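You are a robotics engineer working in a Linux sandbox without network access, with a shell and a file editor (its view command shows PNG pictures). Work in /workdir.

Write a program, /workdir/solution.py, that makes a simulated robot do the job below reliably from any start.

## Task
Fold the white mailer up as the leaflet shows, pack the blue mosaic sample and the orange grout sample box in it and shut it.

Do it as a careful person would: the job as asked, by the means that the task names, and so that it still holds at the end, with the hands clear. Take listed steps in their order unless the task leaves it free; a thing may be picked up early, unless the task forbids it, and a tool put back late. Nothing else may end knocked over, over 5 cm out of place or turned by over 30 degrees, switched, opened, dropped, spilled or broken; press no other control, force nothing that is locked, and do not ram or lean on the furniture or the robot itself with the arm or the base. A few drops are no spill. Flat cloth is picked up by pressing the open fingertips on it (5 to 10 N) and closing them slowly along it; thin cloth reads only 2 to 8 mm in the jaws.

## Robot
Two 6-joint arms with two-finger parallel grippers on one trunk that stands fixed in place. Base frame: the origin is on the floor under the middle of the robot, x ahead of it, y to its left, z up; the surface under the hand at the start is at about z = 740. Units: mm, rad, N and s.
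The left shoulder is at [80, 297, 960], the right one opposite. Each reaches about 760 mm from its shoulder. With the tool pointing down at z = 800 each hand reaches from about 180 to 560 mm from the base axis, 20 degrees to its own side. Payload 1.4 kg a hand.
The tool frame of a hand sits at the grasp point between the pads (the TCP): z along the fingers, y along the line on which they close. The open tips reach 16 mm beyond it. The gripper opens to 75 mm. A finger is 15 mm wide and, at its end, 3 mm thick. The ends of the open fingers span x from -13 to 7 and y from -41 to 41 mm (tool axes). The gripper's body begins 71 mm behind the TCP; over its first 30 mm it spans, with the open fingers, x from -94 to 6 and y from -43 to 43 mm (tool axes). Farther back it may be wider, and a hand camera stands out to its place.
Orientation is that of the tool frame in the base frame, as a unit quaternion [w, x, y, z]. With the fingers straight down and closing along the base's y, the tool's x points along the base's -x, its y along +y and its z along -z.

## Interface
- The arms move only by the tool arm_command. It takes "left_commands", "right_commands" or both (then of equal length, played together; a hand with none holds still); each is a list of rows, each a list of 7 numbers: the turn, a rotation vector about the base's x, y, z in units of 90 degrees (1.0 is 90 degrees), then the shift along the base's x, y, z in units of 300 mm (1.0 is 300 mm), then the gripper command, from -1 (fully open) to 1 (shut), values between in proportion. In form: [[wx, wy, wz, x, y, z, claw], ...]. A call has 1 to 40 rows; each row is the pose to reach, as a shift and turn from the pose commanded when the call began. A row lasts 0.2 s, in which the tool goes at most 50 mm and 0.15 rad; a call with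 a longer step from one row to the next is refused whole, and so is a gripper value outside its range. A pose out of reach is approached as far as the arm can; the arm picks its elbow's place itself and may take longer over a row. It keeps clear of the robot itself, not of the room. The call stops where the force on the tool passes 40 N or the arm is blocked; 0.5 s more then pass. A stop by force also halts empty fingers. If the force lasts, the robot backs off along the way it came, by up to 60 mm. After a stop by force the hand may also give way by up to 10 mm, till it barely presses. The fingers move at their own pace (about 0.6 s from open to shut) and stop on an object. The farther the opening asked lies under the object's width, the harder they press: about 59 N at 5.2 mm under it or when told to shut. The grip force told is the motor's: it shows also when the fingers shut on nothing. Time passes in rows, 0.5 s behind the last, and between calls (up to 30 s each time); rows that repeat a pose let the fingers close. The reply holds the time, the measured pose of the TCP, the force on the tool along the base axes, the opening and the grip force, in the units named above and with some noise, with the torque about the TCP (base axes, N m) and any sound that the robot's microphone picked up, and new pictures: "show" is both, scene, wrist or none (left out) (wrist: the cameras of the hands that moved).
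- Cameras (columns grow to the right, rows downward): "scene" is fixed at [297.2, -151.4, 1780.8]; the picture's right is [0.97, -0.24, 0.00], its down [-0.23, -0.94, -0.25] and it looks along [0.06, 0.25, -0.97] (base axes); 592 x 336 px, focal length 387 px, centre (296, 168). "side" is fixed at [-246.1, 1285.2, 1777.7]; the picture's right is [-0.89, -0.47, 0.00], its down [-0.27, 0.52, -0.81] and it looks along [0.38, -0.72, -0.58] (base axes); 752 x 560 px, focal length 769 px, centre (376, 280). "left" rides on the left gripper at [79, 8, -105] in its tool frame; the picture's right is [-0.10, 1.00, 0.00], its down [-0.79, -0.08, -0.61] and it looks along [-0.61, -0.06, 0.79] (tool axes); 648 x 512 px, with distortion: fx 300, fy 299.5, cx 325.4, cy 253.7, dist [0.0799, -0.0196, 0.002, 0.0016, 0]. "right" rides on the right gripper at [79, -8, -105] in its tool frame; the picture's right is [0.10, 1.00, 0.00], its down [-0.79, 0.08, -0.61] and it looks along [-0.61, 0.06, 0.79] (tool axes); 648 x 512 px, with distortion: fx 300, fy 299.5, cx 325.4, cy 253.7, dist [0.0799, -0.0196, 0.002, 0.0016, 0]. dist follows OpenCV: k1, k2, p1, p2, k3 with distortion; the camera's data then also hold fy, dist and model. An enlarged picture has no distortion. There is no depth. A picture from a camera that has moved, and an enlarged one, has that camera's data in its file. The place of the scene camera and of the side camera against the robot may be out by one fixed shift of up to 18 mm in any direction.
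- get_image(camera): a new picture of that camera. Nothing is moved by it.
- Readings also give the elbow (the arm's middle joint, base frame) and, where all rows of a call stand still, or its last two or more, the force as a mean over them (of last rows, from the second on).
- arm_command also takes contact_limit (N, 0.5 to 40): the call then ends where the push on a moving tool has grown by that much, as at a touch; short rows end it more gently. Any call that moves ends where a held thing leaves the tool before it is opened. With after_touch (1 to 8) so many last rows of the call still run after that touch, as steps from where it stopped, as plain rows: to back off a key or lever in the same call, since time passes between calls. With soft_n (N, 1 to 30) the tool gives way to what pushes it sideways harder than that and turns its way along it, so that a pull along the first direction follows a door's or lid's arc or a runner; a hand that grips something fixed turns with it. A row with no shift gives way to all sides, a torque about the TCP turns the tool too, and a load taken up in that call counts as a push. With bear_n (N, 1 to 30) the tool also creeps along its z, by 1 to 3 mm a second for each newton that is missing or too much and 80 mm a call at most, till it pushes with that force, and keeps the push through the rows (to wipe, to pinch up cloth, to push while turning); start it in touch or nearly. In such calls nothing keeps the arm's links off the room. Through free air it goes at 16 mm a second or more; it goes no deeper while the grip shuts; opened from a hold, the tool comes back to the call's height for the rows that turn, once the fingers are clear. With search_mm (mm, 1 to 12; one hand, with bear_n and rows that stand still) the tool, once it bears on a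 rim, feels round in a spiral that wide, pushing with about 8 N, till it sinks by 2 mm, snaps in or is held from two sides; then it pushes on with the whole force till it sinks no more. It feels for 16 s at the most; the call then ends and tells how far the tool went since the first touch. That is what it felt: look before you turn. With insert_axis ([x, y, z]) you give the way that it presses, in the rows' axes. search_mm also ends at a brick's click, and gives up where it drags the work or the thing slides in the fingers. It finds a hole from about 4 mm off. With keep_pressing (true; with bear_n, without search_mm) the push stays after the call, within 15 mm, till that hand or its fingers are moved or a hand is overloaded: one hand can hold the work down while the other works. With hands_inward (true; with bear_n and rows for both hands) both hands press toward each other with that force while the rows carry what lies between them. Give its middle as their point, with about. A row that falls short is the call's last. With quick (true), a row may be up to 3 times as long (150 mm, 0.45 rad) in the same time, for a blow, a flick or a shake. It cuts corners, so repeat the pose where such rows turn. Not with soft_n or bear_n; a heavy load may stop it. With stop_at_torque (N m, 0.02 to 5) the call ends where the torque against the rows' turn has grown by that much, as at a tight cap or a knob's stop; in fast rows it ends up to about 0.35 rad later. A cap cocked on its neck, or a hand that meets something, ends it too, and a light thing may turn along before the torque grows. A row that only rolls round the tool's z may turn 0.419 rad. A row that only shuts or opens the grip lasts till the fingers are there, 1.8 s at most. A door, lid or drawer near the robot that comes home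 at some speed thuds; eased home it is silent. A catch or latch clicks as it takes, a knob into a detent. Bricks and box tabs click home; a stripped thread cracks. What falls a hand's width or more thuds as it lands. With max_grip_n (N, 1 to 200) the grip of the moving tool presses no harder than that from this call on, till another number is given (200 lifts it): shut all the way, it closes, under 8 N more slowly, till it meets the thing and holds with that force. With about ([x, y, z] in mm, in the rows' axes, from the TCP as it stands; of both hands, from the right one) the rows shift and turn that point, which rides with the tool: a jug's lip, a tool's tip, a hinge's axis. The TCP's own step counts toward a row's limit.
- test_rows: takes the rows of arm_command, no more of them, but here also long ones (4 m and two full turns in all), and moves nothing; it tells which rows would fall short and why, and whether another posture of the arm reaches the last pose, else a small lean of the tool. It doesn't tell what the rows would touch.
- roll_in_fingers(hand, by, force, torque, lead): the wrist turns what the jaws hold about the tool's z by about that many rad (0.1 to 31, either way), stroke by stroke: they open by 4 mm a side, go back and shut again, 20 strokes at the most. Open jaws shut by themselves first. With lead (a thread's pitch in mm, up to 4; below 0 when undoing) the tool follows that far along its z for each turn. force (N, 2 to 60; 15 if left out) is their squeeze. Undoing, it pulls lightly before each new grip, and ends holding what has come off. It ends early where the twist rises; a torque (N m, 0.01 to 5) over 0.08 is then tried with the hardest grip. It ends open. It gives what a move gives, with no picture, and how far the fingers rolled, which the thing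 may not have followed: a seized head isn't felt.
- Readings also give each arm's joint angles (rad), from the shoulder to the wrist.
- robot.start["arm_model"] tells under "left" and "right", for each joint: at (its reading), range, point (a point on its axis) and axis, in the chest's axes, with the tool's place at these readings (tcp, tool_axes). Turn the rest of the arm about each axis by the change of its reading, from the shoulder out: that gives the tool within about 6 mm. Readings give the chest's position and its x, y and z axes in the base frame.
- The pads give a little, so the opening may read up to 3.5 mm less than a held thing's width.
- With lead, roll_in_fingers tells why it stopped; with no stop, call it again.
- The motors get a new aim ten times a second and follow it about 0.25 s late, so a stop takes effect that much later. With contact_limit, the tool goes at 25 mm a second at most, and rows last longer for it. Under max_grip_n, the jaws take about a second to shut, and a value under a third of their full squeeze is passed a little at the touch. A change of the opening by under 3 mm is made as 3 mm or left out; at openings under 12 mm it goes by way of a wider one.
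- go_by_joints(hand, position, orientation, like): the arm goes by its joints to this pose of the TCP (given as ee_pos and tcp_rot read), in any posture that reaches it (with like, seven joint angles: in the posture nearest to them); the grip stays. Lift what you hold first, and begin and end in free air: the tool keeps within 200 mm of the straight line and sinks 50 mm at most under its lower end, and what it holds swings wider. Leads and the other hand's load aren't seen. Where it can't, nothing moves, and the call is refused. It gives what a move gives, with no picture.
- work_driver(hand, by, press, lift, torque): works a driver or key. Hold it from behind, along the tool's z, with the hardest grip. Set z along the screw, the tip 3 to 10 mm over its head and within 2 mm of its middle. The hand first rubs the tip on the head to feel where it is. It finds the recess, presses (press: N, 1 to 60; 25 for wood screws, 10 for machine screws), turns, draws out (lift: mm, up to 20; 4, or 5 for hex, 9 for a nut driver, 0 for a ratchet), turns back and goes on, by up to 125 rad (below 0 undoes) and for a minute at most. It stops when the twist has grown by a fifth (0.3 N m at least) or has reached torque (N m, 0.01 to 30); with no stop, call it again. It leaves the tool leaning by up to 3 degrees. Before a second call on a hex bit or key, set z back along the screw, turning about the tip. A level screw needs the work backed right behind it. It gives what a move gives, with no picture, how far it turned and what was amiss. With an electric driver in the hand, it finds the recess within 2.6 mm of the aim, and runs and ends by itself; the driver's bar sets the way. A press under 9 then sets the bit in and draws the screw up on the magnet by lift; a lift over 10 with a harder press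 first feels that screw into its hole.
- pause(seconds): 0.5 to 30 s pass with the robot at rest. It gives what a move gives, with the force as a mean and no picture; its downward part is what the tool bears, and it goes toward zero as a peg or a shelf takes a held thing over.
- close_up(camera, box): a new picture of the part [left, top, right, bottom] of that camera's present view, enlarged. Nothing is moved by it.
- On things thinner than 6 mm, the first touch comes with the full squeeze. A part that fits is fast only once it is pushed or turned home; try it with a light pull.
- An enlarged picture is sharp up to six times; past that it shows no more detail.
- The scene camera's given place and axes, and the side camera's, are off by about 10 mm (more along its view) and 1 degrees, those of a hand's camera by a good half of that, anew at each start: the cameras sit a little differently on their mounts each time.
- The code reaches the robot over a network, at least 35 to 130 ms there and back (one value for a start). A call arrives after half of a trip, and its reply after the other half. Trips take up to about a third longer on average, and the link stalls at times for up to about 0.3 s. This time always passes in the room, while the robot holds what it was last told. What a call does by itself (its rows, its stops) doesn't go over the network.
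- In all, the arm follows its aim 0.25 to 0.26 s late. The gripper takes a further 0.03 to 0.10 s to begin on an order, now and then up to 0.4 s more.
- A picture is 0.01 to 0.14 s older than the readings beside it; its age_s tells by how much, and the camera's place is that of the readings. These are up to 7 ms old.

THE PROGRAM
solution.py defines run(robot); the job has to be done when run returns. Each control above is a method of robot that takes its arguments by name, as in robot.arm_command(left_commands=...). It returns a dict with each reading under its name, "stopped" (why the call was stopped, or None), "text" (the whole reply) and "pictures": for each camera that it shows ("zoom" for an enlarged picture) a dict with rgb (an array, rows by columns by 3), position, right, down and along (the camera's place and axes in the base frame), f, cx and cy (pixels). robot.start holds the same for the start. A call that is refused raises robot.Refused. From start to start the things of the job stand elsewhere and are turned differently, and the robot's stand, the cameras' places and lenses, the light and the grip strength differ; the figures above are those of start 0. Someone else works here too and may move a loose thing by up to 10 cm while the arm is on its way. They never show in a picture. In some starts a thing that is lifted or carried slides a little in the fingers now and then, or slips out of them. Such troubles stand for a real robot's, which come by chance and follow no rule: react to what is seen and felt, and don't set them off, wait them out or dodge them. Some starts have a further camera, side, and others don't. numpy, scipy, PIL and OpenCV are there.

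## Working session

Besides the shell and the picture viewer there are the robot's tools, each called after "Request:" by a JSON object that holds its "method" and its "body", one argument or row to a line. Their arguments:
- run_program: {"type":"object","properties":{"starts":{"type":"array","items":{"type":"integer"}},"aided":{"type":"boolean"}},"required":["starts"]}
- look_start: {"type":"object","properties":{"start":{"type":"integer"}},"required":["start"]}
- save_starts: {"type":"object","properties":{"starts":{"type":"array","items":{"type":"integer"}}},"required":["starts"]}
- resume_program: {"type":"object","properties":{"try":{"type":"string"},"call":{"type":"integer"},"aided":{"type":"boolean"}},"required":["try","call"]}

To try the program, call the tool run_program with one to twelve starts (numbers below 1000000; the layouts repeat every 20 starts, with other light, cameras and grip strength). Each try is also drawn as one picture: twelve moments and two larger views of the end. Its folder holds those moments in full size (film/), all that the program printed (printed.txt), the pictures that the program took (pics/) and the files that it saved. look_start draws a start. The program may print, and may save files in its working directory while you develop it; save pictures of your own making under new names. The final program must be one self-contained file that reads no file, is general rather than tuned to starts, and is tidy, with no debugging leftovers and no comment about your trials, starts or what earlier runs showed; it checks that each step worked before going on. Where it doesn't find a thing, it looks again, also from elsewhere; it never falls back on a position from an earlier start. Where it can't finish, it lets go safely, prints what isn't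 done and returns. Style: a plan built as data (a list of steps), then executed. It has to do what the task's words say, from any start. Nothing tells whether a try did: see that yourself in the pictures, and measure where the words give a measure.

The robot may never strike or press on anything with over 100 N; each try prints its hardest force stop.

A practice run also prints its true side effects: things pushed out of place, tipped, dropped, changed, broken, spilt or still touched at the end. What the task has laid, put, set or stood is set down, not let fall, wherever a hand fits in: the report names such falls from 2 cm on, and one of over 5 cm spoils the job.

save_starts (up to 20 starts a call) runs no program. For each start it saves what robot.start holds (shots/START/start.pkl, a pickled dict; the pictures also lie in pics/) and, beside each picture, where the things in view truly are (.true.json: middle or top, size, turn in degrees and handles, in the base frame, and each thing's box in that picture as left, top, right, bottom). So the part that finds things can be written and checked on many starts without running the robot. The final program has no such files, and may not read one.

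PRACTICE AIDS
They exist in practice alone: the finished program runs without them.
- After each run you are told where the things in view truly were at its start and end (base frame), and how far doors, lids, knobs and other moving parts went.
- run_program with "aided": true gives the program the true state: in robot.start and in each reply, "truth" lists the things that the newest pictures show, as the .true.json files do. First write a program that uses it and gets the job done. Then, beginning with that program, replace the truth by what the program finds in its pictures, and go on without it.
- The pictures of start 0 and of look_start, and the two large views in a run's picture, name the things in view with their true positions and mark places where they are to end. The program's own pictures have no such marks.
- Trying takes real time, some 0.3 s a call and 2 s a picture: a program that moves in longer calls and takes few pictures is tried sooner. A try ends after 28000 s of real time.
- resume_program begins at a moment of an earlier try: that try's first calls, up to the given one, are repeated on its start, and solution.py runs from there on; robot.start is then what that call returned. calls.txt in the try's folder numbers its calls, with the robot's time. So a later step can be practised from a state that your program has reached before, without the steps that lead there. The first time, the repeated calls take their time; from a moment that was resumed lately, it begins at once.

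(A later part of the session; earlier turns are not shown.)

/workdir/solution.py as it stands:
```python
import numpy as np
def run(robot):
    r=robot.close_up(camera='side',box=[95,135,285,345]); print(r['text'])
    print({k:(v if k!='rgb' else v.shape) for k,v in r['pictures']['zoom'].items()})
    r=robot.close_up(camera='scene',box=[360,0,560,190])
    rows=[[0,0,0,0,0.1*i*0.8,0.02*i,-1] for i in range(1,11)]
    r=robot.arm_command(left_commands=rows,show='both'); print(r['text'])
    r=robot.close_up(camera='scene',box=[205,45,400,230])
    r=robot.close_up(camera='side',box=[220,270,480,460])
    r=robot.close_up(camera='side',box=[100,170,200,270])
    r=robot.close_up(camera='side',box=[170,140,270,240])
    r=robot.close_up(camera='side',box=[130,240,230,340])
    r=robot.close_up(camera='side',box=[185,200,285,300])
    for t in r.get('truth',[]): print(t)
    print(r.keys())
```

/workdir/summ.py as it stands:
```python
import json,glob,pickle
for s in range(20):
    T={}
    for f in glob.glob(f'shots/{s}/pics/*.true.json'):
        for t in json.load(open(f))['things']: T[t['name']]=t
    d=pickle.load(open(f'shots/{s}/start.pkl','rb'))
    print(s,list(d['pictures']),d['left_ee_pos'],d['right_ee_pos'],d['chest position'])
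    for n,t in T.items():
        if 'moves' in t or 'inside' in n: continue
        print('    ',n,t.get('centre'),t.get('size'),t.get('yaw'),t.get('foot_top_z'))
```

Request:
{"method": "run_program", "body": {
  "starts": [0],
  "aided": true
}}

```text
start 0: the program ran to its end; ended at 3 s after 9 calls; force stops 0; side effects: none; picture: runs/002_start0/film.png
truly, at the start (base frame, mm): white mailer middle [315.0, 242.0, 741.0], turned -88.0 degrees; blue mosaic sample middle [332.0, -121.0, 760.0], turned -90.0 degrees; white mailer inside top [319.0, 242.0, 743.0], turned -88.0 degrees; orange grout sample box middle [422.0, -124.0, 761.0], turned -95.0 degrees; white mailer front wall middle [220.0, 239.0, 741.0], turned to 0.0 degrees (shut 90.0, open 0.0); white mailer back wall middle [411.0, 244.0, 741.0], turned to -0.0 degrees (shut 90.0, open 0.0); white mailer left outer wall middle [311.0, 377.0, 741.0], turned to 0.0 degrees (shut 90.0, open 0.0); blue work shorts middle [414.0, -318.0, 772.0], its own corners (two of the hem, then the upper outer ends) [[454.0, -270.0, 741.0], [344.0, -290.0, 741.0], [327.0, -267.0, 766.0], [457.0, -227.0, 745.0]], the middle of its top edge [329.0, -310.0, 785.0], 20% lying open; white mailer left front ear middle [217.0, 367.0, 741.0], turned to -0.0 degrees (shut 90.0, open 0.0); white mailer left wall top middle [310.0, 411.0, 741.0], turned to 0.0 degrees (shut 90.0, open 0.0); white mailer right outer wall middle [319.0, 107.0, 741.0], turned to 0.0 degrees (shut 90.0, open 0.0); white mailer left back ear middle [405.0, 373.0, 741.0], turned to 0.0 degrees (shut 90.0, open 0.0); white mailer right front ear middle [224.0, 110.0, 741.0], turned to -0.0 degrees (shut 90.0, open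 0.0); white mailer right back ear middle [413.0, 116.0, 741.0], turned to 0.0 degrees (shut 90.0, open 0.0); white mailer left inner wall middle [309.0, 446.0, 741.0], turned to 0.0 degrees (shut 90.0, open 0.0); white mailer right wall top middle [320.0, 72.0, 741.0], turned to 0.0 degrees (shut 90.0, open 0.0)
truly, at the end (base frame, mm): white mailer middle [315.0, 242.0, 741.0], turned -88.0 degrees; blue mosaic sample middle [332.0, -121.0, 760.0], turned -90.0 degrees; white mailer inside top [319.0, 242.0, 743.0], turned -88.0 degrees; orange grout sample box middle [422.0, -124.0, 761.0], turned -95.0 degrees; blue work shorts middle [414.0, -318.0, 772.0], its own corners (two of the hem, then the upper outer ends) [[454.0, -270.0, 741.0], [344.0, -290.0, 741.0], [327.0, -267.0, 766.0], [457.0, -227.0, 745.0]], the middle of its top edge [329.0, -310.0, 785.0], 20% lying open; white mailer left inner wall middle [309.0, 446.0, 741.0], turned to 0.0 degrees (shut 90.0, open 0.0); white mailer left wall top middle [310.0, 411.0, 741.0], turned to 0.0 degrees (shut 90.0, open 0.0); white mailer left outer wall middle [311.0, 377.0, 741.0], turned to 0.0 degrees (shut 90.0, open 0.0); white mailer left front ear middle [217.0, 367.0, 741.0], turned to -0.0 degrees (shut 90.0, open 0.0); white mailer left back ear middle [405.0, 373.0, 741.0], turned to 0.0 degrees (shut 90.0, open 0.0); white mailer left lid wing middle [502.0, 363.0, 741.0], turned to 0.0 degrees (shut 90.0, open 0.0); sample board middle [377.0, -122.0, 746.0], turned -92.0 degrees; white mailer front wall middle [220.0, 239.0, 741.0], turned to 0.0 degrees (shut 90.0, open 0.0); white mailer back wall middle [411.0, 244.0, 741.0], turned to -0.0 degrees (shut 90.0, open 0.0); white mailer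 lid middle [504.0, 247.0, 741.0], turned to 0.0 degrees (shut 90.0, open 0.0)
truly, parts that move: white mailer front wall turns from 90 (shut) to 0 (open) degrees: 0 at the start, 0 to 0 on the way, 0 at the end; white mailer back wall turns from 90 (shut) to 0 (open) degrees: -0 at the start, -0 to -0 on the way, -0 at the end; white mailer left outer wall turns from 90 (shut) to 0 (open) degrees: 0 at the start, 0 to 0 on the way, 0 at the end; white mailer left front ear turns from 90 (shut) to 0 (open) degrees: -0 at the start, -0 to -0 on the way, -0 at the end; white mailer left wall top turns from 90 (shut) to 0 (open) degrees: 0 at the start, 0 to 0 on the way, 0 at the end; white mailer right outer wall turns from 90 (shut) to 0 (open) degrees: 0 at the start, 0 to 0 on the way, 0 at the end; white mailer left back ear turns from 90 (shut) to 0 (open) degrees: 0 at the start, 0 to 0 on the way, 0 at the end; white mailer right front ear turns from 90 (shut) to 0 (open) degrees: -0 at the start, -0 to -0 on the way, -0 at the end
, 761.0], 'size': [90.0, 46.0, 18.0], 'yaw': -95.0, 'tilt': 0, 'foot_top_z': [752.0, 770.0]}
{'name': 'blue work shorts', 'centre': [414.0, -318.0, 772.0], 'corners': [[262.0, -386.0, 783.0], [508.0, -375.0, 755.0], [534.0, -220.0, 750.0], [289.0, -229.0, 757.0]], 'top_z': 835.0, 'own_corners': [[454.0, -270.0, 741.0], [344.0, -290.0, 741.0], [327.0, -267.0, 766.0], [457.0, -227.0, 745.0]], 'lies_open': 0.2, 'neck': [329.0, -310.0, 785.0]}
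{'name': 'white mailer left inner wall', 'centre': [309.0, 446.0, 741.0], 'handles': [[308.0, 469.0, 741.0]], 'moves': 'turns', 'axis': [1.0, 0.03, 0.0], 'pivot': [310.0, 415.0, 741.0], 'now': 0.0, 'shut_open': [90.0, 0.0]}
{'name': 'white mailer left wall top', 'centre': [310.0, 411.0, 741.0], 'moves': 'turns', 'axis': [1.0, 0.03, 0.0], 'pivot': [310.0, 408.0, 741.0], 'now': 0.0, 'shut_open': [90.0, 0.0]}
{'name': 'white mailer left outer wall', 'centre': [311.0, 377.0, 741.0], 'moves': 'turns', 'axis': [1.0, 0.03, 0.0], 'pivot': [312.0, 345.0, 741.0], 'now': 0.0, 'shut_open': [90.0, 0.0]}
{'name': 'white mailer left front ear', 'centre': [217.0, 367.0, 741.0], 'handles': [[220.0, 391.0, 741.0]], 'moves': 'turns', 'axis': [1.0, 0.03, 0.0], 'pivot': [216.0, 339.0, 741.0], 'now': -0.0, 'shut_open': [90.0, 0.0]}
{'name': 'white mailer left back ear', 'centre': [405.0, 373.0, 741.0], 'handles': [[401.0, 396.0, 741.0]], 'moves': 'turns', 'axis': [1.0, 0.03, 0.0], 'pivot': [408.0, 344.0, 741.0], 'now': 0.0, 'shut_open': [90.0, 0.0]}
{'name': 'white mailer left lid wing', 'centre': [502.0, 363.0, 741.0], 'handles': [[515.0, 385.0, 741.0]], 'moves': 'turns', 'axis': [1.0, 0.03, 0.0], 'pivot': [500.0, 339.0, 741.0], 'now': 0.0, 'shut_open': [90.0, 0.0]}
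{'name': 'sample board', 'centre': [377.0, -122.0, 746.0], 'size': [140.0, 180.0, 12.0], 'yaw': -92.0, 'tilt': 0, 'foot_top_z': [740.0, 752.0]}
{'name': 'white mailer front wall', 'centre': [220.0, 239.0, 741.0], 'moves': 'turns', 'axis': [-0.03, 1.0, 0.0], 'pivot': [251.0, 240.0, 741.0], 'now': 0.0, 'shut_open': [90.0, 0.0]}
{'name': 'white mailer back wall', 'centre': [411.0, 244.0, 741.0], 'moves': 'turns', 'axis': [0.03, -1.0, 0.0], 'pivot': [379.0, 243.0, 741.0], 'now': -0.0, 'shut_open': [90.0, 0.0]}
{'name': 'white mailer lid', 'centre': [504.0, 247.0, 741.0], 'moves': 'turns', 'axis': [0.03, -1.0, 0.0], 'pivot': [442.0, 245.0, 741.0], 'now': 0.0, 'shut_open': [90.0, 0.0]}
dict_keys(['stopped', 'text', '5.60 times; it has an f, cx and cy of its own', 'truth', 'pictures'])
```

```bash
cd /workdir; ls -R runs/002_start0; cat runs/002_start0/calls.txt | cut -c1-300; head -60 runs/002_start0/printed.txt | cut -c1-400
```

```text
runs/002_start0:
calls.txt
film
film.png
pics
printed.txt
solution.py

runs/002_start0/film:
00_0s.png
01_0s.png
02_0s.png
03_3s.png
04_3s.png
05_3s.png
06_3s.png
07_3s.png
08_3s.png
09_3s.png
10_3s.png
11_3s.png

runs/002_start0/pics:
000_left.json
000_left.png
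000_right.json
000_right.png
000_scene.json
000_scene.png
000_side.json
000_side.png
001_zoom.json
001_zoom.png
002_zoom.json
002_zoom.png
003_left.json
003_left.png
003_scene.json
003_scene.png
004_zoom.json
004_zoom.png
005_zoom.json
005_zoom.png
006_zoom.json
006_zoom.png
007_zoom.json
007_zoom.png
008_zoom.json
008_zoom.png
009_zoom.json
009_zoom.png
1 0.1 s close_up
2 0.2 s close_up
3 2.7 s arm_command
4 2.8 s close_up
5 2.9 s close_up
6 2.9 s close_up
7 3.0 s close_up
8 3.1 s close_up
9 3.1 s close_up
2.67 times; it has an f, cx and cy of its own
{'position': array([-246.1, 1285.2, 1777.7]), 'right': array([-0.8852, -0.4652,  0.    ]), 'down': array([-0.2709,  0.5155, -0.813 ]), 'along': array([ 0.3782, -0.7196, -0.5823]), 'f': 2051.4, 'cx': 872.0, 'cy': 386.7, 'age_s': 0.045, 'rgb': (560, 752, 3)}
t: 2.7
left_ee_pos: [294.7, 498.0, 1012.8]
left_tcp_rot: [-0.001, 0.001, 1.0, 0.001]
left_ft_force: [-3.3, -2.8, -2.4]
left_torque: [0.01, 0.0, 0.02]
left_finger_gap: 74.9
left_grip_force: 0.1
left_joint angles: [-0.616, 0.278, 0.0, 1.377, 1.487, 1.574, -0.618]
left_elbow: [134.8, 353.0, 1214.0]
right_ee_pos: [299.9, -402.0, 977.5]
right_tcp_rot: [-0.003, 0.001, 1.0, -0.004]
right_ft_force: [0.6, 0.0, -0.4]
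right_torque: [0.02, 0.0, 0.02]
right_finger_gap: 74.9
right_grip_force: 0.0
right_joint angles: [-0.34, 0.113, 0.0, 1.717, 1.314, 1.581, -0.339]
right_elbow: [107.2, -317.1, 1222.0]
left joints allow a turn about the tool's z of: [1.396, -2.793]
chest position: [-0.1, 0.1, 959.9]
chest axes: [[1.0, 0.0, 0.0], [0.0, 1.0, 0.0], [0.0, 0.0, 1.0]]
{'name': 'white mailer', 'centre': [315.0, 242.0, 741.0], 'size': [206.0, 128.0, 3.0], 'yaw': -88.0, 'tilt': 0, 'foot_top_z': [740.0, 743.0]}
{'name': 'blue mosaic sample', 'centre': [332.0, -121.0, 760.0], 'size': [105.0, 50.0, 17.0], 'yaw': -90.0, 'tilt': 0, 'foot_top_z': [752.0, 769.0]}
{'name': 'white mailer inside', 'top': [319.0, 242.0, 743.0], 'size': [162.0, 101.0], 'yaw': -88.0}
{'name': 'orange grout sample box', 'centre': [422.0, -124.0, 761.0], 'size': [90.0, 46.0, 18.0], 'yaw': -95.0, 'tilt': 0, 'foot_top_z': [752.0, 770.0]}
{'name': 'blue work shorts', 'centre': [414.0, -318.0, 772.0], 'corners': [[262.0, -386.0, 783.0], [508.0, -375.0, 755.0], [534.0, -220.0, 750.0], [289.0, -229.0, 757.0]], 'top_z': 835.0, 'own_corners': [[454.0, -270.0, 741.0], [344.0, -290.0, 741.0], [327.0, -267.0, 766.0], [457.0, -227.0, 745.0]], 'lies_open': 0.2, 'neck': [329.0, -310.0, 785.0]}
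{'name': 'white mailer left inner wall', 'centre': [309.0, 446.0, 741.0], 'handles': [[308.0, 469.0, 741.0]], 'moves': 'turns', 'axis': [1.0, 0.03, 0.0], 'pivot': [310.0, 415.0, 741.0], 'now': 0.0, 'shut_open': [90.0, 0.0]}
{'name': 'white mailer left wall top', 'centre': [310.0, 411.0, 741.0], 'moves': 'turns', 'axis': [1.0, 0.03, 0.0], 'pivot': [310.0, 408.0, 741.0], 'now': 0.0, 'shut_open': [90.0, 0.0]}
{'name': 'white mailer left outer wall', 'centre': [311.0, 377.0, 741.0], 'moves': 'turns', 'axis': [1.0, 0.03, 0.0], 'pivot': [312.0, 345.0, 741.0], 'now': 0.0, 'shut_open': [90.0, 0.0]}
{'name': 'white mailer left front ear', 'centre': [217.0, 367.0, 741.0], 'handles': [[220.0, 391.0, 741.0]], 'moves': 'turns', 'axis': [1.0, 0.03, 0.0], 'pivot': [216.0, 339.0, 741.0], 'now': -0.0, 'shut_open': [90.0, 0.0]}
{'name': 'white mailer left back ear', 'centre': [405.0, 373.0, 741.0], 'handles': [[401.0, 396.0, 741.0]], 'moves': 'turns', 'axis': [1.0, 0.03, 0.0], 'pivot': [408.0, 344.0, 741.0], 'now': 0.0, 'shut_open': [90.0, 0.0]}
{'name': 'white mailer left lid wing', 'centre': [502.0, 363.0, 741.0], 'handles': [[515.0, 385.0, 741.0]], 'moves': 'turns', 'axis': [1.0, 0.03, 0.0], 'pivot': [500.0, 339.0, 741.0], 'now': 0.0, 'shut_open': [90.0, 0.0]}
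{'name': 'sample board', 'centre': [377.0, -122.0, 746.0], 'size': [140.0, 180.0, 12.0], 'yaw': -92.0, 'tilt': 0, 'foot_top_z': [740.0, 752.0]}
{'name': 'white mailer front wall', 'centre': [220.0, 239.0, 741.0], 'moves': 'turns', 'axis': [-0.03, 1.0, 0.0], 'pivot': [251.0, 240.0, 741.0], 'now': 0.0, 'shut_open': [90.0, 0.0]}
{'name': 'white mailer back wall', 'centre': [411.0, 244.0, 741.0], 'moves': 'turns', 'axis': [0.03, -1.0, 0.0], 'pivot': [379.0, 243.0, 741.0], 'now': -0.0, 'shut_open': [90.0, 0.0]}
{'name': 'white mailer lid', 'centre': [504.0, 247.0, 741.0], 'moves': 'turns', 'axis': [0.03, -1.0, 0.0], 'pivot': [442.0, 245.0, 741.0], 'now': 0.0, 'shut_open': [90.0, 0.0]}
dict_keys(['stopped', 'text', '5.60 times; it has an f, cx and cy of its own', 'truth', 'pictures'])
```

```bash
cd /workdir; python3 - <<'E'
import cv2,numpy as np
p='runs/002_start0/pics/'
im=cv2.imread(p+'001_zoom.png')
cv2.imwrite('/tmp/a.png',im)
ims=[cv2.imread(p+f'00{i}_zoom.png') for i in (6,7,8,9)]
cv2.imwrite('/tmp/b.png',np.vstack([np.hstack(ims[:2]),np.hstack(ims[2:])]))
E
```

```text
(no output)
```

View /tmp/b.png

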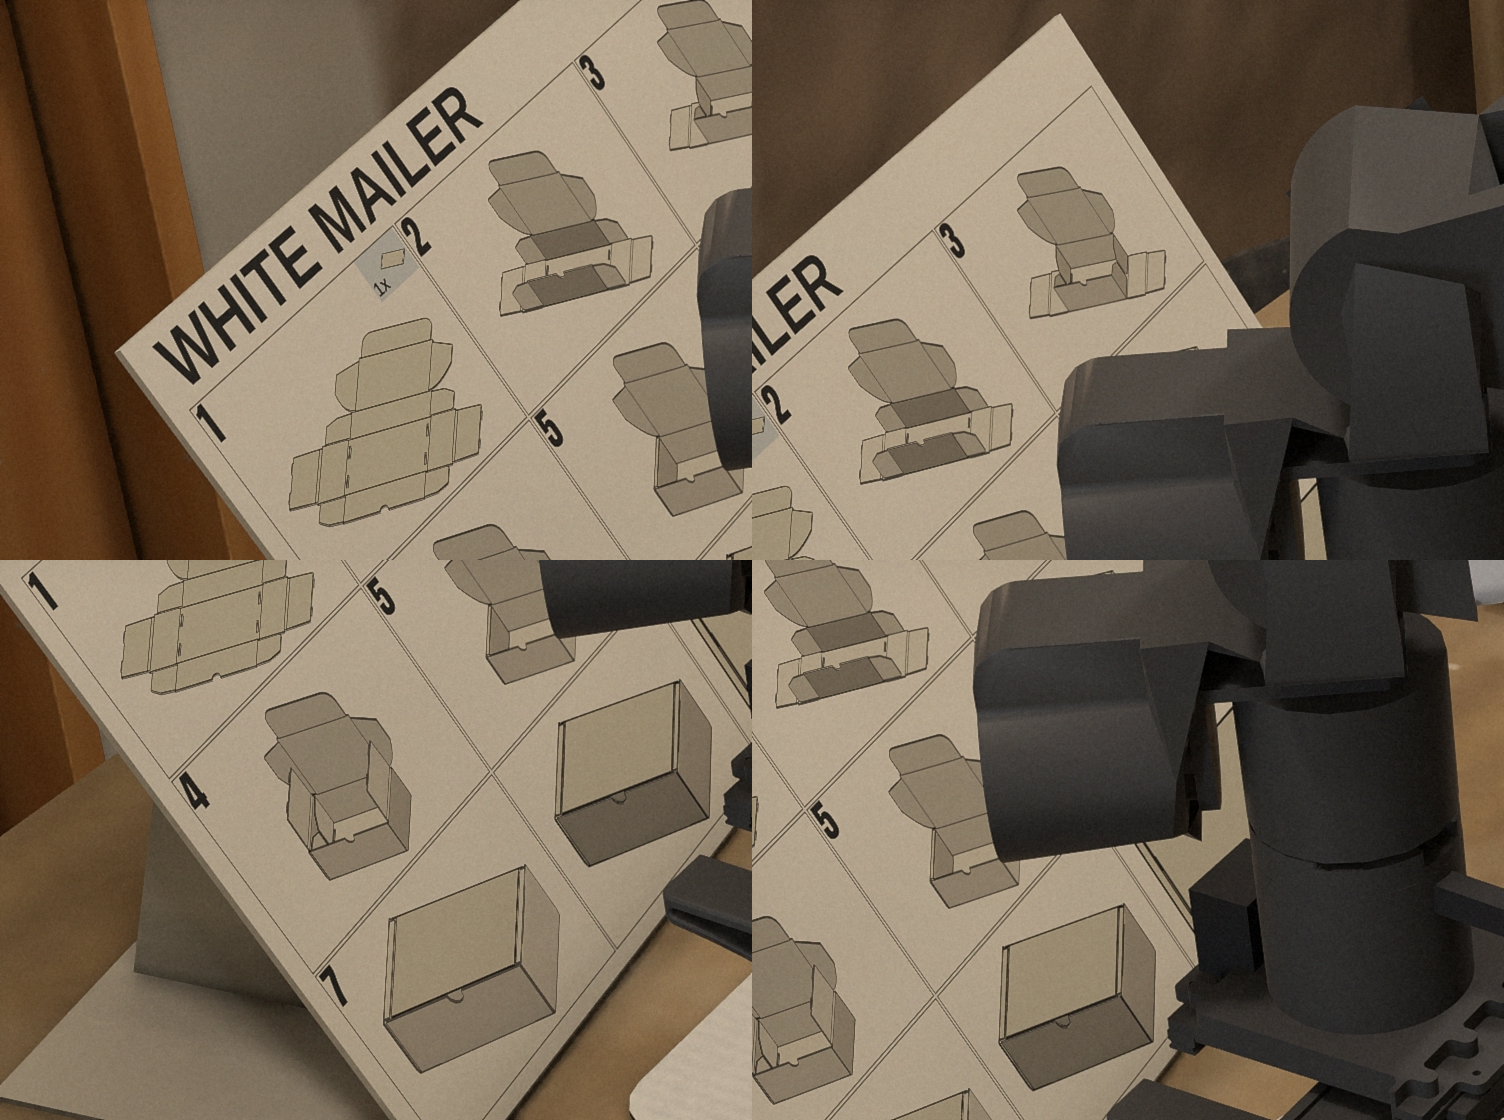

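View /workdir/runs/002_start0/pics/004_zoom.png

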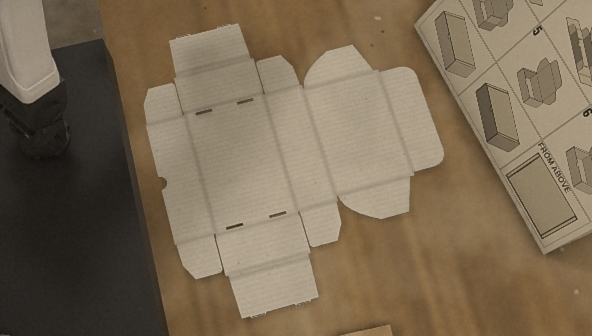

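View /workdir/runs/002_start0/pics/005_zoom.png

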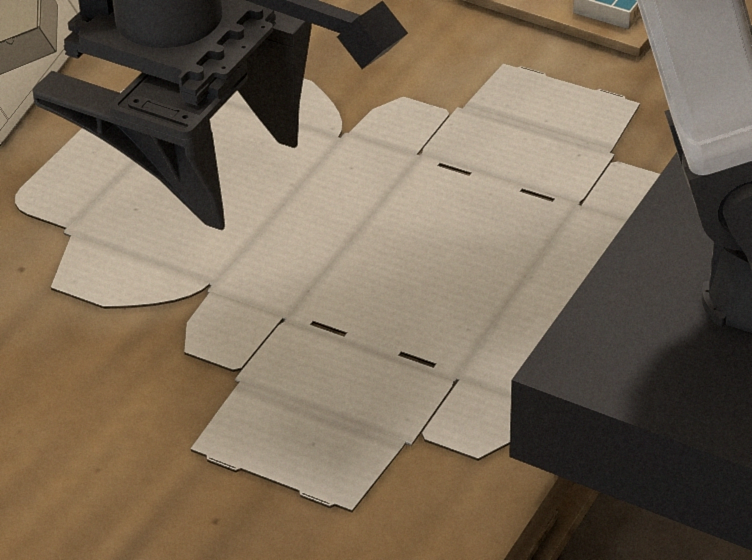

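```bash
mkdir -p /workdir/dev; cd /workdir/dev
cat > kin.py <<'E'
import numpy as np, pickle
from scipy.spatial.transform import Rotation as Rot
def rv(v): return Rot.from_rotvec(np.asarray(v,float)).as_matrix()
class Arm:
    def __init__(s,start,side):
        m=start['arm_model'][side]; C=np.array(start['chest axes']).T; c=np.array(start['chest position'])
        k=[0,1,3,4,5,6]
        s.at=np.array(m['at'])[k]; s.rng=np.array(m['range'])[k]
        s.pt=np.array(m['point'])[k]+c; s.ax=np.array(m['axis'])[k]; s.ax/=np.linalg.norm(s.ax,axis=1)[:,None]
        s.tcp=np.array(m['tcp'])+c; s.R=Rot.from_matrix(np.array(m['tool_axes']).T).as_matrix()
    def fk(s,q):
        R=np.eye(3);t=np.zeros(3);P=[];A=[]
        for i in range(6):
            P.append(R@s.pt[i]+t);A.append(R@s.ax[i])
            r=rv(s.ax[i]*(q[i]-s.at[i])); t=t+R@(s.pt[i]-r@s.pt[i]); R=R@r
        return R@s.tcp+t,R@s.R,np.array(P),np.array(A)
if __name__=='__main__':
    np.set_printoptions(precision=2,suppress=True,linewidth=150)
    for n in (0,1,2,7):
        d=pickle.load(open(f'../shots/{n}/start.pkl','rb'))
        for side in ('left','right'):
            a=Arm(d,side); p,R,P,A=a.fk([0,0,np.pi/2,0,np.pi/2,0])
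            print(side,p,R.ravel()); 
            if n==0: print(P,A)
E
python3 kin.py
cd /workdir; python3 - <<'E'
import cv2,numpy as np,json
p='runs/002_start0/pics/'
im=cv2.imread(p+'004_zoom.png'); c=json.load(open(p+'004_zoom.json')); print(c)
E
```

```text
left [ 565.14  300.1  1239.87] [-0.  0.  1.  0.  1. -0. -1.  0. -0.]
[[  59.9   300.1   919.  ]
 [  79.91  300.03  959.9 ]
 [  79.95  300.12 1223.9 ]
 [ 324.89  300.05 1283.85]
 [ 398.89  300.07 1323.37]
 [ 434.19  300.11 1283.92]] [[ 0.  0. -1.]
 [-0.  1.  0.]
 [-0.  1. -0.]
 [-0.  1.  0.]
 [ 0.  0.  1.]
 [-1.  0.  0.]]
right [ 565.21 -299.9  1239.93] [-0.  0.  1. -0.  1. -0. -1. -0. -0.]
[[  59.9  -299.9   919.  ]
 [  79.92 -299.82  959.9 ]
 [  79.95 -299.88 1223.89]
 [ 324.86 -299.85 1283.87]
 [ 398.88 -299.93 1323.41]
 [ 434.16 -299.88 1283.92]] [[ 0.  0.  1.]
 [ 0.  1.  0.]
 [ 0.  1.  0.]
 [ 0.  1.  0.]
 [-0.  0. -1.]
 [ 1. -0.  0.]]
left [ 565.2   300.07 1240.01] [-0.  0.  1. -0.  1. -0. -1. -0. -0.]
right [ 565.15 -299.97 1240.04] [ 0. -0.  1. -0.  1.  0. -1. -0.  0.]
left [ 565.43  299.86 1240.25] [ 0.  0.  1. -0.  1. -0. -1. -0.  0.]
right [ 565.39 -300.16 1240.05] [-0.  0.  1. -0.  1. -0. -1. -0. -0.]
left [ 565.29  300.19 1240.13] [-0.  0.  1.  0.  1. -0. -1.  0. -0.]
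right [ 565.32 -299.83 1240.13] [ 0.  0.  1.  0.  1. -0. -1.  0.  0.]
{'position': [297.2, -151.4, 1780.8], 'right': [0.971, -0.2391, 0.0], 'down': [-0.2312, -0.939, -0.2547], 'along': [0.0609, 0.2473, -0.967], 'f': 702.7, 'cx': 284.2, 'cy': 223.4, 'age_s': 0.038}
```

```bash
cd /workdir/dev; cat > base.py <<'E'
import numpy as np, cv2, pickle, json
from scipy.spatial.transform import Rotation as Rot
np.set_printoptions(precision=1,suppress=True,linewidth=170)
def rv(v): return Rot.from_rotvec(np.asarray(v,float)).as_matrix()
def logr(R): return Rot.from_matrix(R).as_rotvec()
def q2m(q): return Rot.from_quat([q[1],q[2],q[3],q[0]]).as_matrix()
def m2q(R):
    q=Rot.from_matrix(R).as_quat(); return [float(q[3]),float(q[0]),float(q[1]),float(q[2])]
def unit(v):
    v=np.asarray(v,float); return v/np.linalg.norm(v)
def rx(d): return rv([np.radians(d),0,0])
def ry(d): return rv([0,np.radians(d),0])
def rz(d): return rv([0,0,np.radians(d)])
DOWN=np.diag([-1.,1,-1])
def frame(z,x):
    z=unit(z); x=np.asarray(x,float); x=unit(x-z*(x@z)); return np.column_stack([x,np.cross(z,x),z])
BASE={'left':np.array([60.,300,960]),'right':np.array([60.,-300,960])}
LO=np.array([-2.58,-1.535,0.035,-1.535,-1.535,-2.059]); HI=np.array([2.58,2.059,3.054,1.535,1.535,2.059])
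def fk(side,q):
    R=rz(np.degrees(q[0])); p=BASE[side]+R@[20,0,0]; P=[p]
    R=R@rv([0,q[1],0]); p=p+R@[0,0,264]; P.append(p)
    R=R@rv([0,q[2]-np.pi/2,0]); p=p+R@[245,0,60]; P.append(p)
    R=R@rv([0,q[3],0]); p=p+R@[74,0,0]; P.append(p)
    R=R@rv([0,0,q[4]])@rv([q[5],0,0]); p=p+R@[166.3,0,-44]
    return p,R@np.array([[0,0,1.],[0,1,0],[-1,0,0]]),P
def ik(side,p,R):
    W=p-166.3*R[:,2]-44*R[:,0]-BASE[side]
    q1=np.arctan2(W[1],W[0]); Rl=rz(-np.degrees(q1))@R; z=Rl[:,2]
    q5=np.arcsin(np.clip(z[1],-1,1)); ph=np.arctan2(-z[2],z[0])
    r=np.hypot(W[0],W[1])-20-74*np.cos(ph); h=W[2]+74*np.sin(ph)
    L2=np.hypot(245,60); c=(r*r+h*h-264**2-L2**2)/(2*264*L2)
    if abs(c)>1: return None
    e=np.arccos(c); q2=np.arctan2(r,h)-np.arctan2(L2*np.sin(e),264+L2*np.cos(e))
    q3=e+np.arctan2(60,245); q4=ph-q2-(q3-np.pi/2)
    M=(rv([0,ph,0])@rv([0,0,q5])).T@Rl@np.array([[0,0,1.],[0,1,0],[-1,0,0]]).T
    return np.array([q1,q2,q3,(q4+np.pi)%(2*np.pi)-np.pi,q5,np.arctan2(M[2,1],M[1,1])])
def margin(side,p,R):
    q=ik(side,np.asarray(p,float),R)
    if q is None: return -9
    return min((q-LO).min(),(HI-q).min(),q[2]-0.45)
def joints(r,side):
    j=r[side+'_joint angles']; s=-1 if side=='left' else 1
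    return np.array([s*j[0],j[1],j[3],j[4],-s*(j[5]-np.pi/2),s*j[6]])
class Rig:
    def __init__(s,robot):
        s.robot=robot; s.r=robot.start; s.cmd={}; s.claw={}
        for h in BASE:
            s.cmd[h]=s.read(h); s.claw[h]=float(np.clip(1-2*s.r[h+'_finger_gap']/75,-1,1))
    def read(s,h): return np.array(s.r[h+'_ee_pos']),q2m(s.r[h+'_tcp_rot'])
    def force(s,h): return np.array(s.r[h+'_ft_force'])
    def play(s,paths,**kw):
        n=max(len(v) for v in paths.values())
        for i in range(0,n,40):
            a={}; last={}
            for h,v in paths.items():
                p0,R0=s.cmd[h]; rows=[]
                for k in range(i,min(n,i+40)):
                    p,R,c=v[min(k,len(v)-1)]
                    rows.append([*map(float,logr(R@R0.T)/(np.pi/2)),*map(float,(p-p0)/300),float(c)])
                a[h+'_commands']=rows; last[h]=(p,R,c)
            s.r=s.robot.arm_command(**a,**kw)
            for h,(p,R,c) in last.items():
                s.cmd[h]=s.read(h) if s.r['stopped'] else (p,R); s.claw[h]=c
            if s.r['stopped']: print('STOP',s.r['stopped']); break
        return s.r
    def path(s,h,pts,step=40,turn=0.13):
        p0,R0=s.cmd[h]; c0=s.claw[h]; out=[]
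        for w in pts:
            p=p0 if w[0] is None else np.asarray(w[0],float); R=R0 if len(w)<2 or w[1] is None else w[1]; c=c0 if len(w)<3 or w[2] is None else w[2]
            d=logr(R@R0.T); n=int(max(1,np.ceil(np.linalg.norm(p-p0)/step),np.ceil(np.linalg.norm(d)/turn)))
            out+=[(p0+(p-p0)*k/n,rv(d*k/n)@R0,c) for k in range(1,n+1)]; p0,R0,c0=p,R,c
        return out
    def go(s,h,*pts,step=40,turn=0.13,**kw): return s.play({h:s.path(h,pts,step,turn)},**kw)
    def rep(s,h,tag=''):
        p,R=s.read(h); print(tag,h,'t',s.r['t'],'p',p,'err',p-s.cmd[h][0],'rot',np.degrees(logr(R@s.cmd[h][1].T)),'F',s.force(h),'gap',s.r[h+'_finger_gap'],s.r[h+'_grip_force'])
    def zoom(s,cam,P,mm):
        c=s.robot.start['pictures'][cam] if cam in s.robot.start.get('pictures',{}) else s.cams[cam]
        d=np.asarray(P,float)-c['position']; z=d@c['along']; u=c['cx']+c['f']*(d@c['right'])/z; v=c['cy']+c['f']*(d@c['down'])/z
        H,W=c['rgb'].shape[:2]; b=c['f']*mm/z/2; a=b*W/H
        u=np.clip(u,a,W-a); v=np.clip(v,b,H-b)
        return s.robot.close_up(camera=cam,box=[int(u-a),int(v-b),int(u+a),int(v+b)])
E
python3 - <<'E'
from base import *
np.set_printoptions(precision=3)
for n in (0,1,2):
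    d=pickle.load(open(f'../shots/{n}/start.pkl','rb'))
    for h in BASE:
        q=joints(d,h); p,R,_=fk(h,q); print(p-d[h+'_ee_pos'],logr(R@q2m(d[h+'_tcp_rot']).T),ik(h,p,R)-q)
c=pickle.load(open(f'../shots/0/start.pkl','rb'))['pictures']['side']
P=[420,200,1000]
for nm,R in dict(a=frame(c['down'],c['right']),b=frame(c['down'],-c['along']),c=frame(c['down'],c['along']),d=frame(-c['right'],-c['down']),e=frame(-c['right'],c['down']),f=frame(-c['right'],c['along']),g=frame(-c['right'],-c['along']),h=frame(c['down'],-c['right'])).items():
    print(nm,[round(margin('left',P,R),2) for P in ([420,200,1000],[300,200,900],[500,400,1100],[600,400,1000])],[round(margin('right',P,R),2) for P in ([420,-100,1000],[300,-100,900],[500,0,1100])])
E
```

```text
[-0.02   0.297  0.159] [ 0.001 -0.     0.002] [-0. -0.  0. -0.  0. -0.]
[-0.134 -0.063 -0.026] [-0.001 -0.     0.001] [-0.  0. -0.  0. -0. -0.]
[0.063 0.191 0.061] [ 0.001 -0.001  0.   ] [-0.  0.  0. -0. -0.  0.]
[-0.232  0.245 -0.104] [ 0.001 -0.     0.002] [ 0.  0. -0.  0.  0.  0.]
[-0.285  0.154 -0.111] [-0.001  0.001  0.003] [-0. -0. -0.  0. -0. -0.]
[-0.636  0.193 -0.331] [-0.  0. -0.] [ 0. -0.  0.  0.  0.  0.]
a [-9, np.float64(0.01), -9, -9] [-9, np.float64(0.52), -9]
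b [-9, np.float64(0.04), -9, -9] [np.float64(-0.09), np.float64(0.58), -9]
c [np.float64(-0.66), np.float64(-0.61), -9, -9] [np.float64(-0.13), np.float64(0.51), -9]
d [np.float64(-0.46), np.float64(-0.03), np.float64(-0.46), np.float64(-0.46)] [np.float64(-0.46), np.float64(-1.06), np.float64(-0.46)]
e [np.float64(0.32), np.float64(-0.46), np.float64(0.79), np.float64(0.6)] [np.float64(0.34), np.float64(-0.82), np.float64(0.95)]
f [np.float64(0.32), np.float64(-0.13), np.float64(0.68), np.float64(0.52)] [np.float64(0.34), np.float64(-0.66), np.float64(0.91)]
g [np.float64(-0.13), np.float64(-0.1), np.float64(-0.13), np.float64(-0.13)] [np.float64(-0.13), np.float64(-1.26), np.float64(-0.13)]
h [np.float64(-0.57), np.float64(0.04), -9, -9] [np.float64(-0.8), np.float64(-0.94), -9]
```

```bash
cd /workdir/dev; cat > mk.sh <<'E'
#!/bin/bash
cat "$@" > /workdir/solution.py; python3 -m py_compile /workdir/solution.py
E
chmod +x mk.sh; cat > e1.py <<'E'
def run(robot):
    g=Rig(robot); c=robot.start['pictures']['side']; T={}
    g.go('left',([250,560,1050],DOWN),([100,620,1100],DOWN))
    g.rep('left')
    r=g.zoom('scene',[370,242,740],520)
    for box in ([380,0,550,100],[380,90,550,190]): robot.close_up(camera='scene',box=box)
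    g.go('left',([250,560,1050],DOWN))
    P=np.array([450,400,1100.])
    for k,x in enumerate([c['down'],c['along']]):
        R=frame(-c['right'],x)
        g.go('left',(P,R,-1)); g.rep('left')
        g.zoom('side',P-60*R[:,2],260); g.zoom('side',P-25*R[:,2],130)
        g.go('left',(P,R,1),(P,R,1),(P,R,1),(P,R,1)); g.rep('left')
        g.zoom('side',P-25*R[:,2],130)
    robot.get_image(camera='left')
    R=frame([0.6,0,-0.8],[0.8,0,0.6]) 
    g.go('left',([400,300,1000],DOWN,-1)); g.rep('left')
    R=ry(37)@DOWN
    g.go('left',([330,240,950],R,-1),show='wrist'); g.rep('left')
    for t in g.r['truth']: print(t)
    g.go('left',([420,240,900],R,-1),show='wrist'); g.rep('left')
    for t in g.r['truth']: print(t)
E
./mk.sh base.py e1.py
```

```text
(no output)
```

Request:
{"method": "run_program", "body": {
  "starts": [0],
  "aided": true
}}

```text
start 0: the program ran to its end; ended at 19 s after 19 calls; force stops 0; side effects: none; picture: runs/003_start0/film.png
truly, at the start (base frame, mm): white mailer middle [315.0, 242.0, 741.0], turned -88.0 degrees; blue mosaic sample middle [332.0, -121.0, 760.0], turned -90.0 degrees; white mailer inside top [319.0, 242.0, 743.0], turned -88.0 degrees; orange grout sample box middle [422.0, -124.0, 761.0], turned -95.0 degrees; white mailer front wall middle [220.0, 239.0, 741.0], turned to 0.0 degrees (shut 90.0, open 0.0); white mailer back wall middle [411.0, 244.0, 741.0], turned to -0.0 degrees (shut 90.0, open 0.0); white mailer left outer wall middle [311.0, 377.0, 741.0], turned to 0.0 degrees (shut 90.0, open 0.0); blue work shorts middle [414.0, -318.0, 772.0], its own corners (two of the hem, then the upper outer ends) [[454.0, -270.0, 741.0], [344.0, -290.0, 741.0], [327.0, -267.0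, 766.0], [457.0, -227.0, 745.0]], the middle of its top edge [329.0, -310.0, 785.0], 20% lying open; white mailer left front ear middle [217.0, 367.0, 741.0], turned to -0.0 degrees (shut 90.0, open 0.0); white mailer left wall top middle [310.0, 411.0, 741.0], turned to 0.0 degrees (shut 90.0, open 0.0); white mailer right outer wall middle [319.0, 107.0, 741.0], turned to 0.0 degrees (shut 90.0, open 0.0); white mailer left back ear middle [405.0, 373.0, 741.0], turned to 0.0 degrees (shut 90.0, open 0.0); white mailer right front ear middle [224.0, 110.0, 741.0], turned to -0.0 degrees (shut 90.0, open 0.0); white mailer right back ear middle [413.0, 116.0, 741.0], turned to 0.0 degrees (shut 90.0, open 0.0); white mailer left inner wall middle [309.0, 446.0, 741.0], turned to 0.0 degrees (shut 90.0, open 0.0); white mailer right wall top middle [320.0, 72.0, 741.0], turned to 0.0 degrees (shut 90.0, open 0.0)
truly, at the end (base frame, mm): white mailer middle [315.0, 242.0, 741.0], turned -88.0 degrees; blue mosaic sample middle [332.0, -121.0, 760.0], turned -90.0 degrees; white mailer inside top [319.0, 242.0, 743.0], turned -88.0 degrees; orange grout sample box middle [422.0, -124.0, 761.0], turned -95.0 degrees; white mailer tuck flap middle [595.0, 250.0, 741.0], turned to -0.0 degrees (shut 90.0, open 0.0); white mailer lid middle [504.0, 247.0, 741.0], turned to 0.0 degrees (shut 90.0, open 0.0); white mailer right lid wing middle [509.0, 132.0, 741.0], turned to 0.0 degrees (shut 90.0, open 0.0); mailer leaflet middle [775.0, 214.0, 873.0], turned -79.0 degrees; blue work shorts middle [414.0, -318.0, 772.0], its own corners (two of the hem, then the upper outer ends) [[454.0, -270.0, 741.0], [344.0, -290.0, 741.0], [327.0, -267.0, 766.0], [457.0, -227.0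, 745.0]], the middle of its top edge [329.0, -310.0, 785.0], 20% lying open; white mailer back wall middle [411.0, 244.0, 741.0], turned to -0.0 degrees (shut 90.0, open 0.0); white mailer left lid wing middle [502.0, 363.0, 741.0], turned to 0.0 degrees (shut 90.0, open 0.0); white mailer right back ear middle [413.0, 116.0, 741.0], turned to 0.0 degrees (shut 90.0, open 0.0); white mailer left back ear middle [405.0, 373.0, 741.0], turned to 0.0 degrees (shut 90.0, open 0.0); white mailer right outer wall middle [319.0, 107.0, 741.0], turned to 0.0 degrees (shut 90.0, open 0.0); white mailer right wall top middle [320.0, 72.0, 741.0], turned to 0.0 degrees (shut 90.0, open 0.0); white mailer right inner wall middle [321.0, 38.0, 741.0], turned to 0.0 degrees (shut 90.0, open 0.0)
truly, parts that move: white mailer front wall turns from 90 (shut) to 0 (open) degrees: 0 at the start, 0 to 0 on the way, 0 at the end; white mailer back wall turns from 90 (shut) to 0 (open) degrees: -0 at the start, -0 to -0 on the way, -0 at the end; white mailer left outer wall turns from 90 (shut) to 0 (open) degrees: 0 at the start, 0 to 0 on the way, 0 at the end; white mailer left front ear turns from 90 (shut) to 0 (open) degrees: -0 at the start, -0 to -0 on the way, -0 at the end; white mailer left wall top turns from 90 (shut) to 0 (open) degrees: 0 at the start, 0 to 0 on the way, 0 at the end; white mailer right outer wall turns from 90 (shut) to 0 (open) degrees: 0 at the start, 0 to 0 on the way, 0 at the end; white mailer left back ear turns from 90 (shut) to 0 (open) degrees: 0 at the start, 0 to 0 on the way, 0 at the end; white mailer right front ear turns from 90 (shut) to 0 (open) degrees: -0 at the start, -0 to -0 on the way, -0 at the end
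es': [[615.0, 250.0, 741.0]], 'moves': 'turns', 'axis': [0.03, -1.0, 0.0], 'pivot': [566.0, 249.0, 741.0], 'now': -0.0, 'shut_open': [90.0, 0.0]}
{'name': 'white mailer lid', 'centre': [504.0, 247.0, 741.0], 'moves': 'turns', 'axis': [0.03, -1.0, 0.0], 'pivot': [442.0, 245.0, 741.0], 'now': 0.0, 'shut_open': [90.0, 0.0]}
{'name': 'white mailer right lid wing', 'centre': [509.0, 132.0, 741.0], 'handles': [[523.0, 110.0, 741.0]], 'moves': 'turns', 'axis': [-1.0, -0.03, 0.0], 'pivot': [505.0, 155.0, 741.0], 'now': 0.0, 'shut_open': [90.0, 0.0]}
{'name': 'mailer leaflet', 'centre': [775.0, 214.0, 873.0], 'size': [420.0, 193.0, 265.0], 'yaw': -79.0, 'tilt': 0, 'foot_top_z': [740.0, 1005.0]}
{'name': 'blue work shorts', 'centre': [414.0, -318.0, 772.0], 'corners': [[262.0, -386.0, 783.0], [508.0, -375.0, 755.0], [534.0, -220.0, 750.0], [289.0, -229.0, 757.0]], 'top_z': 835.0, 'own_corners': [[454.0, -270.0, 741.0], [344.0, -290.0, 741.0], [327.0, -267.0, 766.0], [457.0, -227.0, 745.0]], 'lies_open': 0.2, 'neck': [329.0, -310.0, 785.0]}
{'name': 'white mailer back wall', 'centre': [411.0, 244.0, 741.0], 'moves': 'turns', 'axis': [0.03, -1.0, 0.0], 'pivot': [379.0, 243.0, 741.0], 'now': -0.0, 'shut_open': [90.0, 0.0]}
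{'name': 'white mailer left lid wing', 'centre': [502.0, 363.0, 741.0], 'handles': [[515.0, 385.0, 741.0]], 'moves': 'turns', 'axis': [1.0, 0.03, 0.0], 'pivot': [500.0, 339.0, 741.0], 'now': 0.0, 'shut_open': [90.0, 0.0]}
{'name': 'white mailer right back ear', 'centre': [413.0, 116.0, 741.0], 'handles': [[410.0, 92.0, 741.0]], 'moves': 'turns', 'axis': [-1.0, -0.03, 0.0], 'pivot': [414.0, 145.0, 741.0], 'now': 0.0, 'shut_open': [90.0, 0.0]}
{'name': 'white mailer left back ear', 'centre': [405.0, 373.0, 741.0], 'handles': [[401.0, 396.0, 741.0]], 'moves': 'turns', 'axis': [1.0, 0.03, 0.0], 'pivot': [408.0, 344.0, 741.0], 'now': 0.0, 'shut_open': [90.0, 0.0]}
{'name': 'white mailer right outer wall', 'centre': [319.0, 107.0, 741.0], 'moves': 'turns', 'axis': [-1.0, -0.03, 0.0], 'pivot': [318.0, 138.0, 741.0], 'now': 0.0, 'shut_open': [90.0, 0.0]}
{'name': 'white mailer right wall top', 'centre': [320.0, 72.0, 741.0], 'moves': 'turns', 'axis': [-1.0, -0.03, 0.0], 'pivot': [320.0, 75.0, 741.0], 'now': 0.0, 'shut_open': [90.0, 0.0]}
{'name': 'white mailer right inner wall', 'centre': [321.0, 38.0, 741.0], 'handles': [[321.0, 14.0, 741.0]], 'moves': 'turns', 'axis': [-1.0, -0.03, 0.0], 'pivot': [320.0, 69.0, 741.0], 'now': 0.0, 'shut_open': [90.0, 0.0]}
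```

```bash
cd /workdir; grep -v "^{" runs/003_start0/printed.txt; ls runs/003_start0/pics | grep png | tr '\n' ' '; cat > dev/mont.py <<'E'
import sys,cv2,numpy as np,glob
# mont.py out cols width files...
out,cols,w=sys.argv[1],int(sys.argv[2]),int(sys.argv[3]); ims=[]
for f in sys.argv[4:]:
    im=cv2.imread(f); im=cv2.resize(im,(w,int(im.shape[0]*w/im.shape[1])),interpolation=cv2.INTER_AREA if w<im.shape[1] else cv2.INTER_CUBIC)
    cv2.putText(im,f.split('/')[-1][:-4],(4,14),0,0.45,(0,255,255),1); ims.append(im)
rows=[]
for i in range(0,len(ims),cols):
    r=ims[i:i+cols]; h=max(x.shape[0] for x in r); R=np.zeros((h,w*cols,3),np.uint8)
    for k,x in enumerate(r): R[:x.shape[0],k*w:k*w+w]=x
    rows.append(R)
cv2.imwrite(out,np.vstack(rows))
E
cd runs/003_start0/pics; python3 ../../../dev/mont.py /tmp/a.png 2 592 00[3-4]_zoom.png;  python3 - <<'E'
import cv2,glob,numpy as np
fs=sorted(glob.glob('*zoom.png'))[3:]
ims=[(255*(cv2.imread(f)/255.)**0.55).astype(np.uint8) for f in fs]
cv2.imwrite('/tmp/b.png',np.vstack([np.hstack(ims[:3]),np.hstack(ims[3:6])]))
E
```

```text
 left t 2.2 p [ 256.9  503.4 1030.1] err [ 156.9 -116.6  -69.9] rot [ 0.3  0.1 -0.1] F [-2.2 -2.3 -2. ] gap 74.9 0.1
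 left t 7.1 p [ 607.9  285.6 1035.6] err [ 157.9 -114.4  -64.4] rot [-0.2 -0.8 -0.2] F [-0.9 -0.4  1.3] gap 74.9 0.0
 left t 9.0 p [ 607.5  285.4 1035.1] err [ 157.5 -114.6  -64.9] rot [-0.2 -0.6 -0.1] F [-1.3  0.5  0.6] gap 0.0 45.4
 left t 12.2 p [ 609.9  282.4 1026.1] err [ 159.9 -117.6  -73.9] rot [0.5 1.  0.5] F [ 2.5 -0.6 -1.1] gap 74.9 0.1
 left t 14.1 p [ 610.1  282.4 1026.8] err [ 160.1 -117.6  -73.2] rot [0.2 0.5 0.4] F [ 2.2 -1.2  1.2] gap 0.0 43.6
 left t 17.6 p [570.8 205.5 958.1] err [170.8 -94.5 -41.9] rot [ -4.2 -19.3  12.3] F [-3.1 -0.1 -0.4] gap 74.9 0.1
 left t 18.5 p [562.4 205.5 942. ] err [232.4 -34.5  -8. ] rot [  0.9 -52.7  13.1] F [0.7 0.4 0.3] gap 74.9 0.0
 left t 19.2 p [566.2 205.2 941.3] err [146.2 -34.8  41.3] rot [  0.6 -53.4  13.1] F [2.2 0.  0.4] gap 74.9 0.0
000_left.png 000_right.png 000_scene.png 000_side.png 002_zoom.png 003_zoom.png 004_zoom.png 008_zoom.png 009_zoom.png 011_zoom.png 014_zoom.png 015_zoom.png 017_zoom.png 018_left.png 021_left.png 022_left.png 
```

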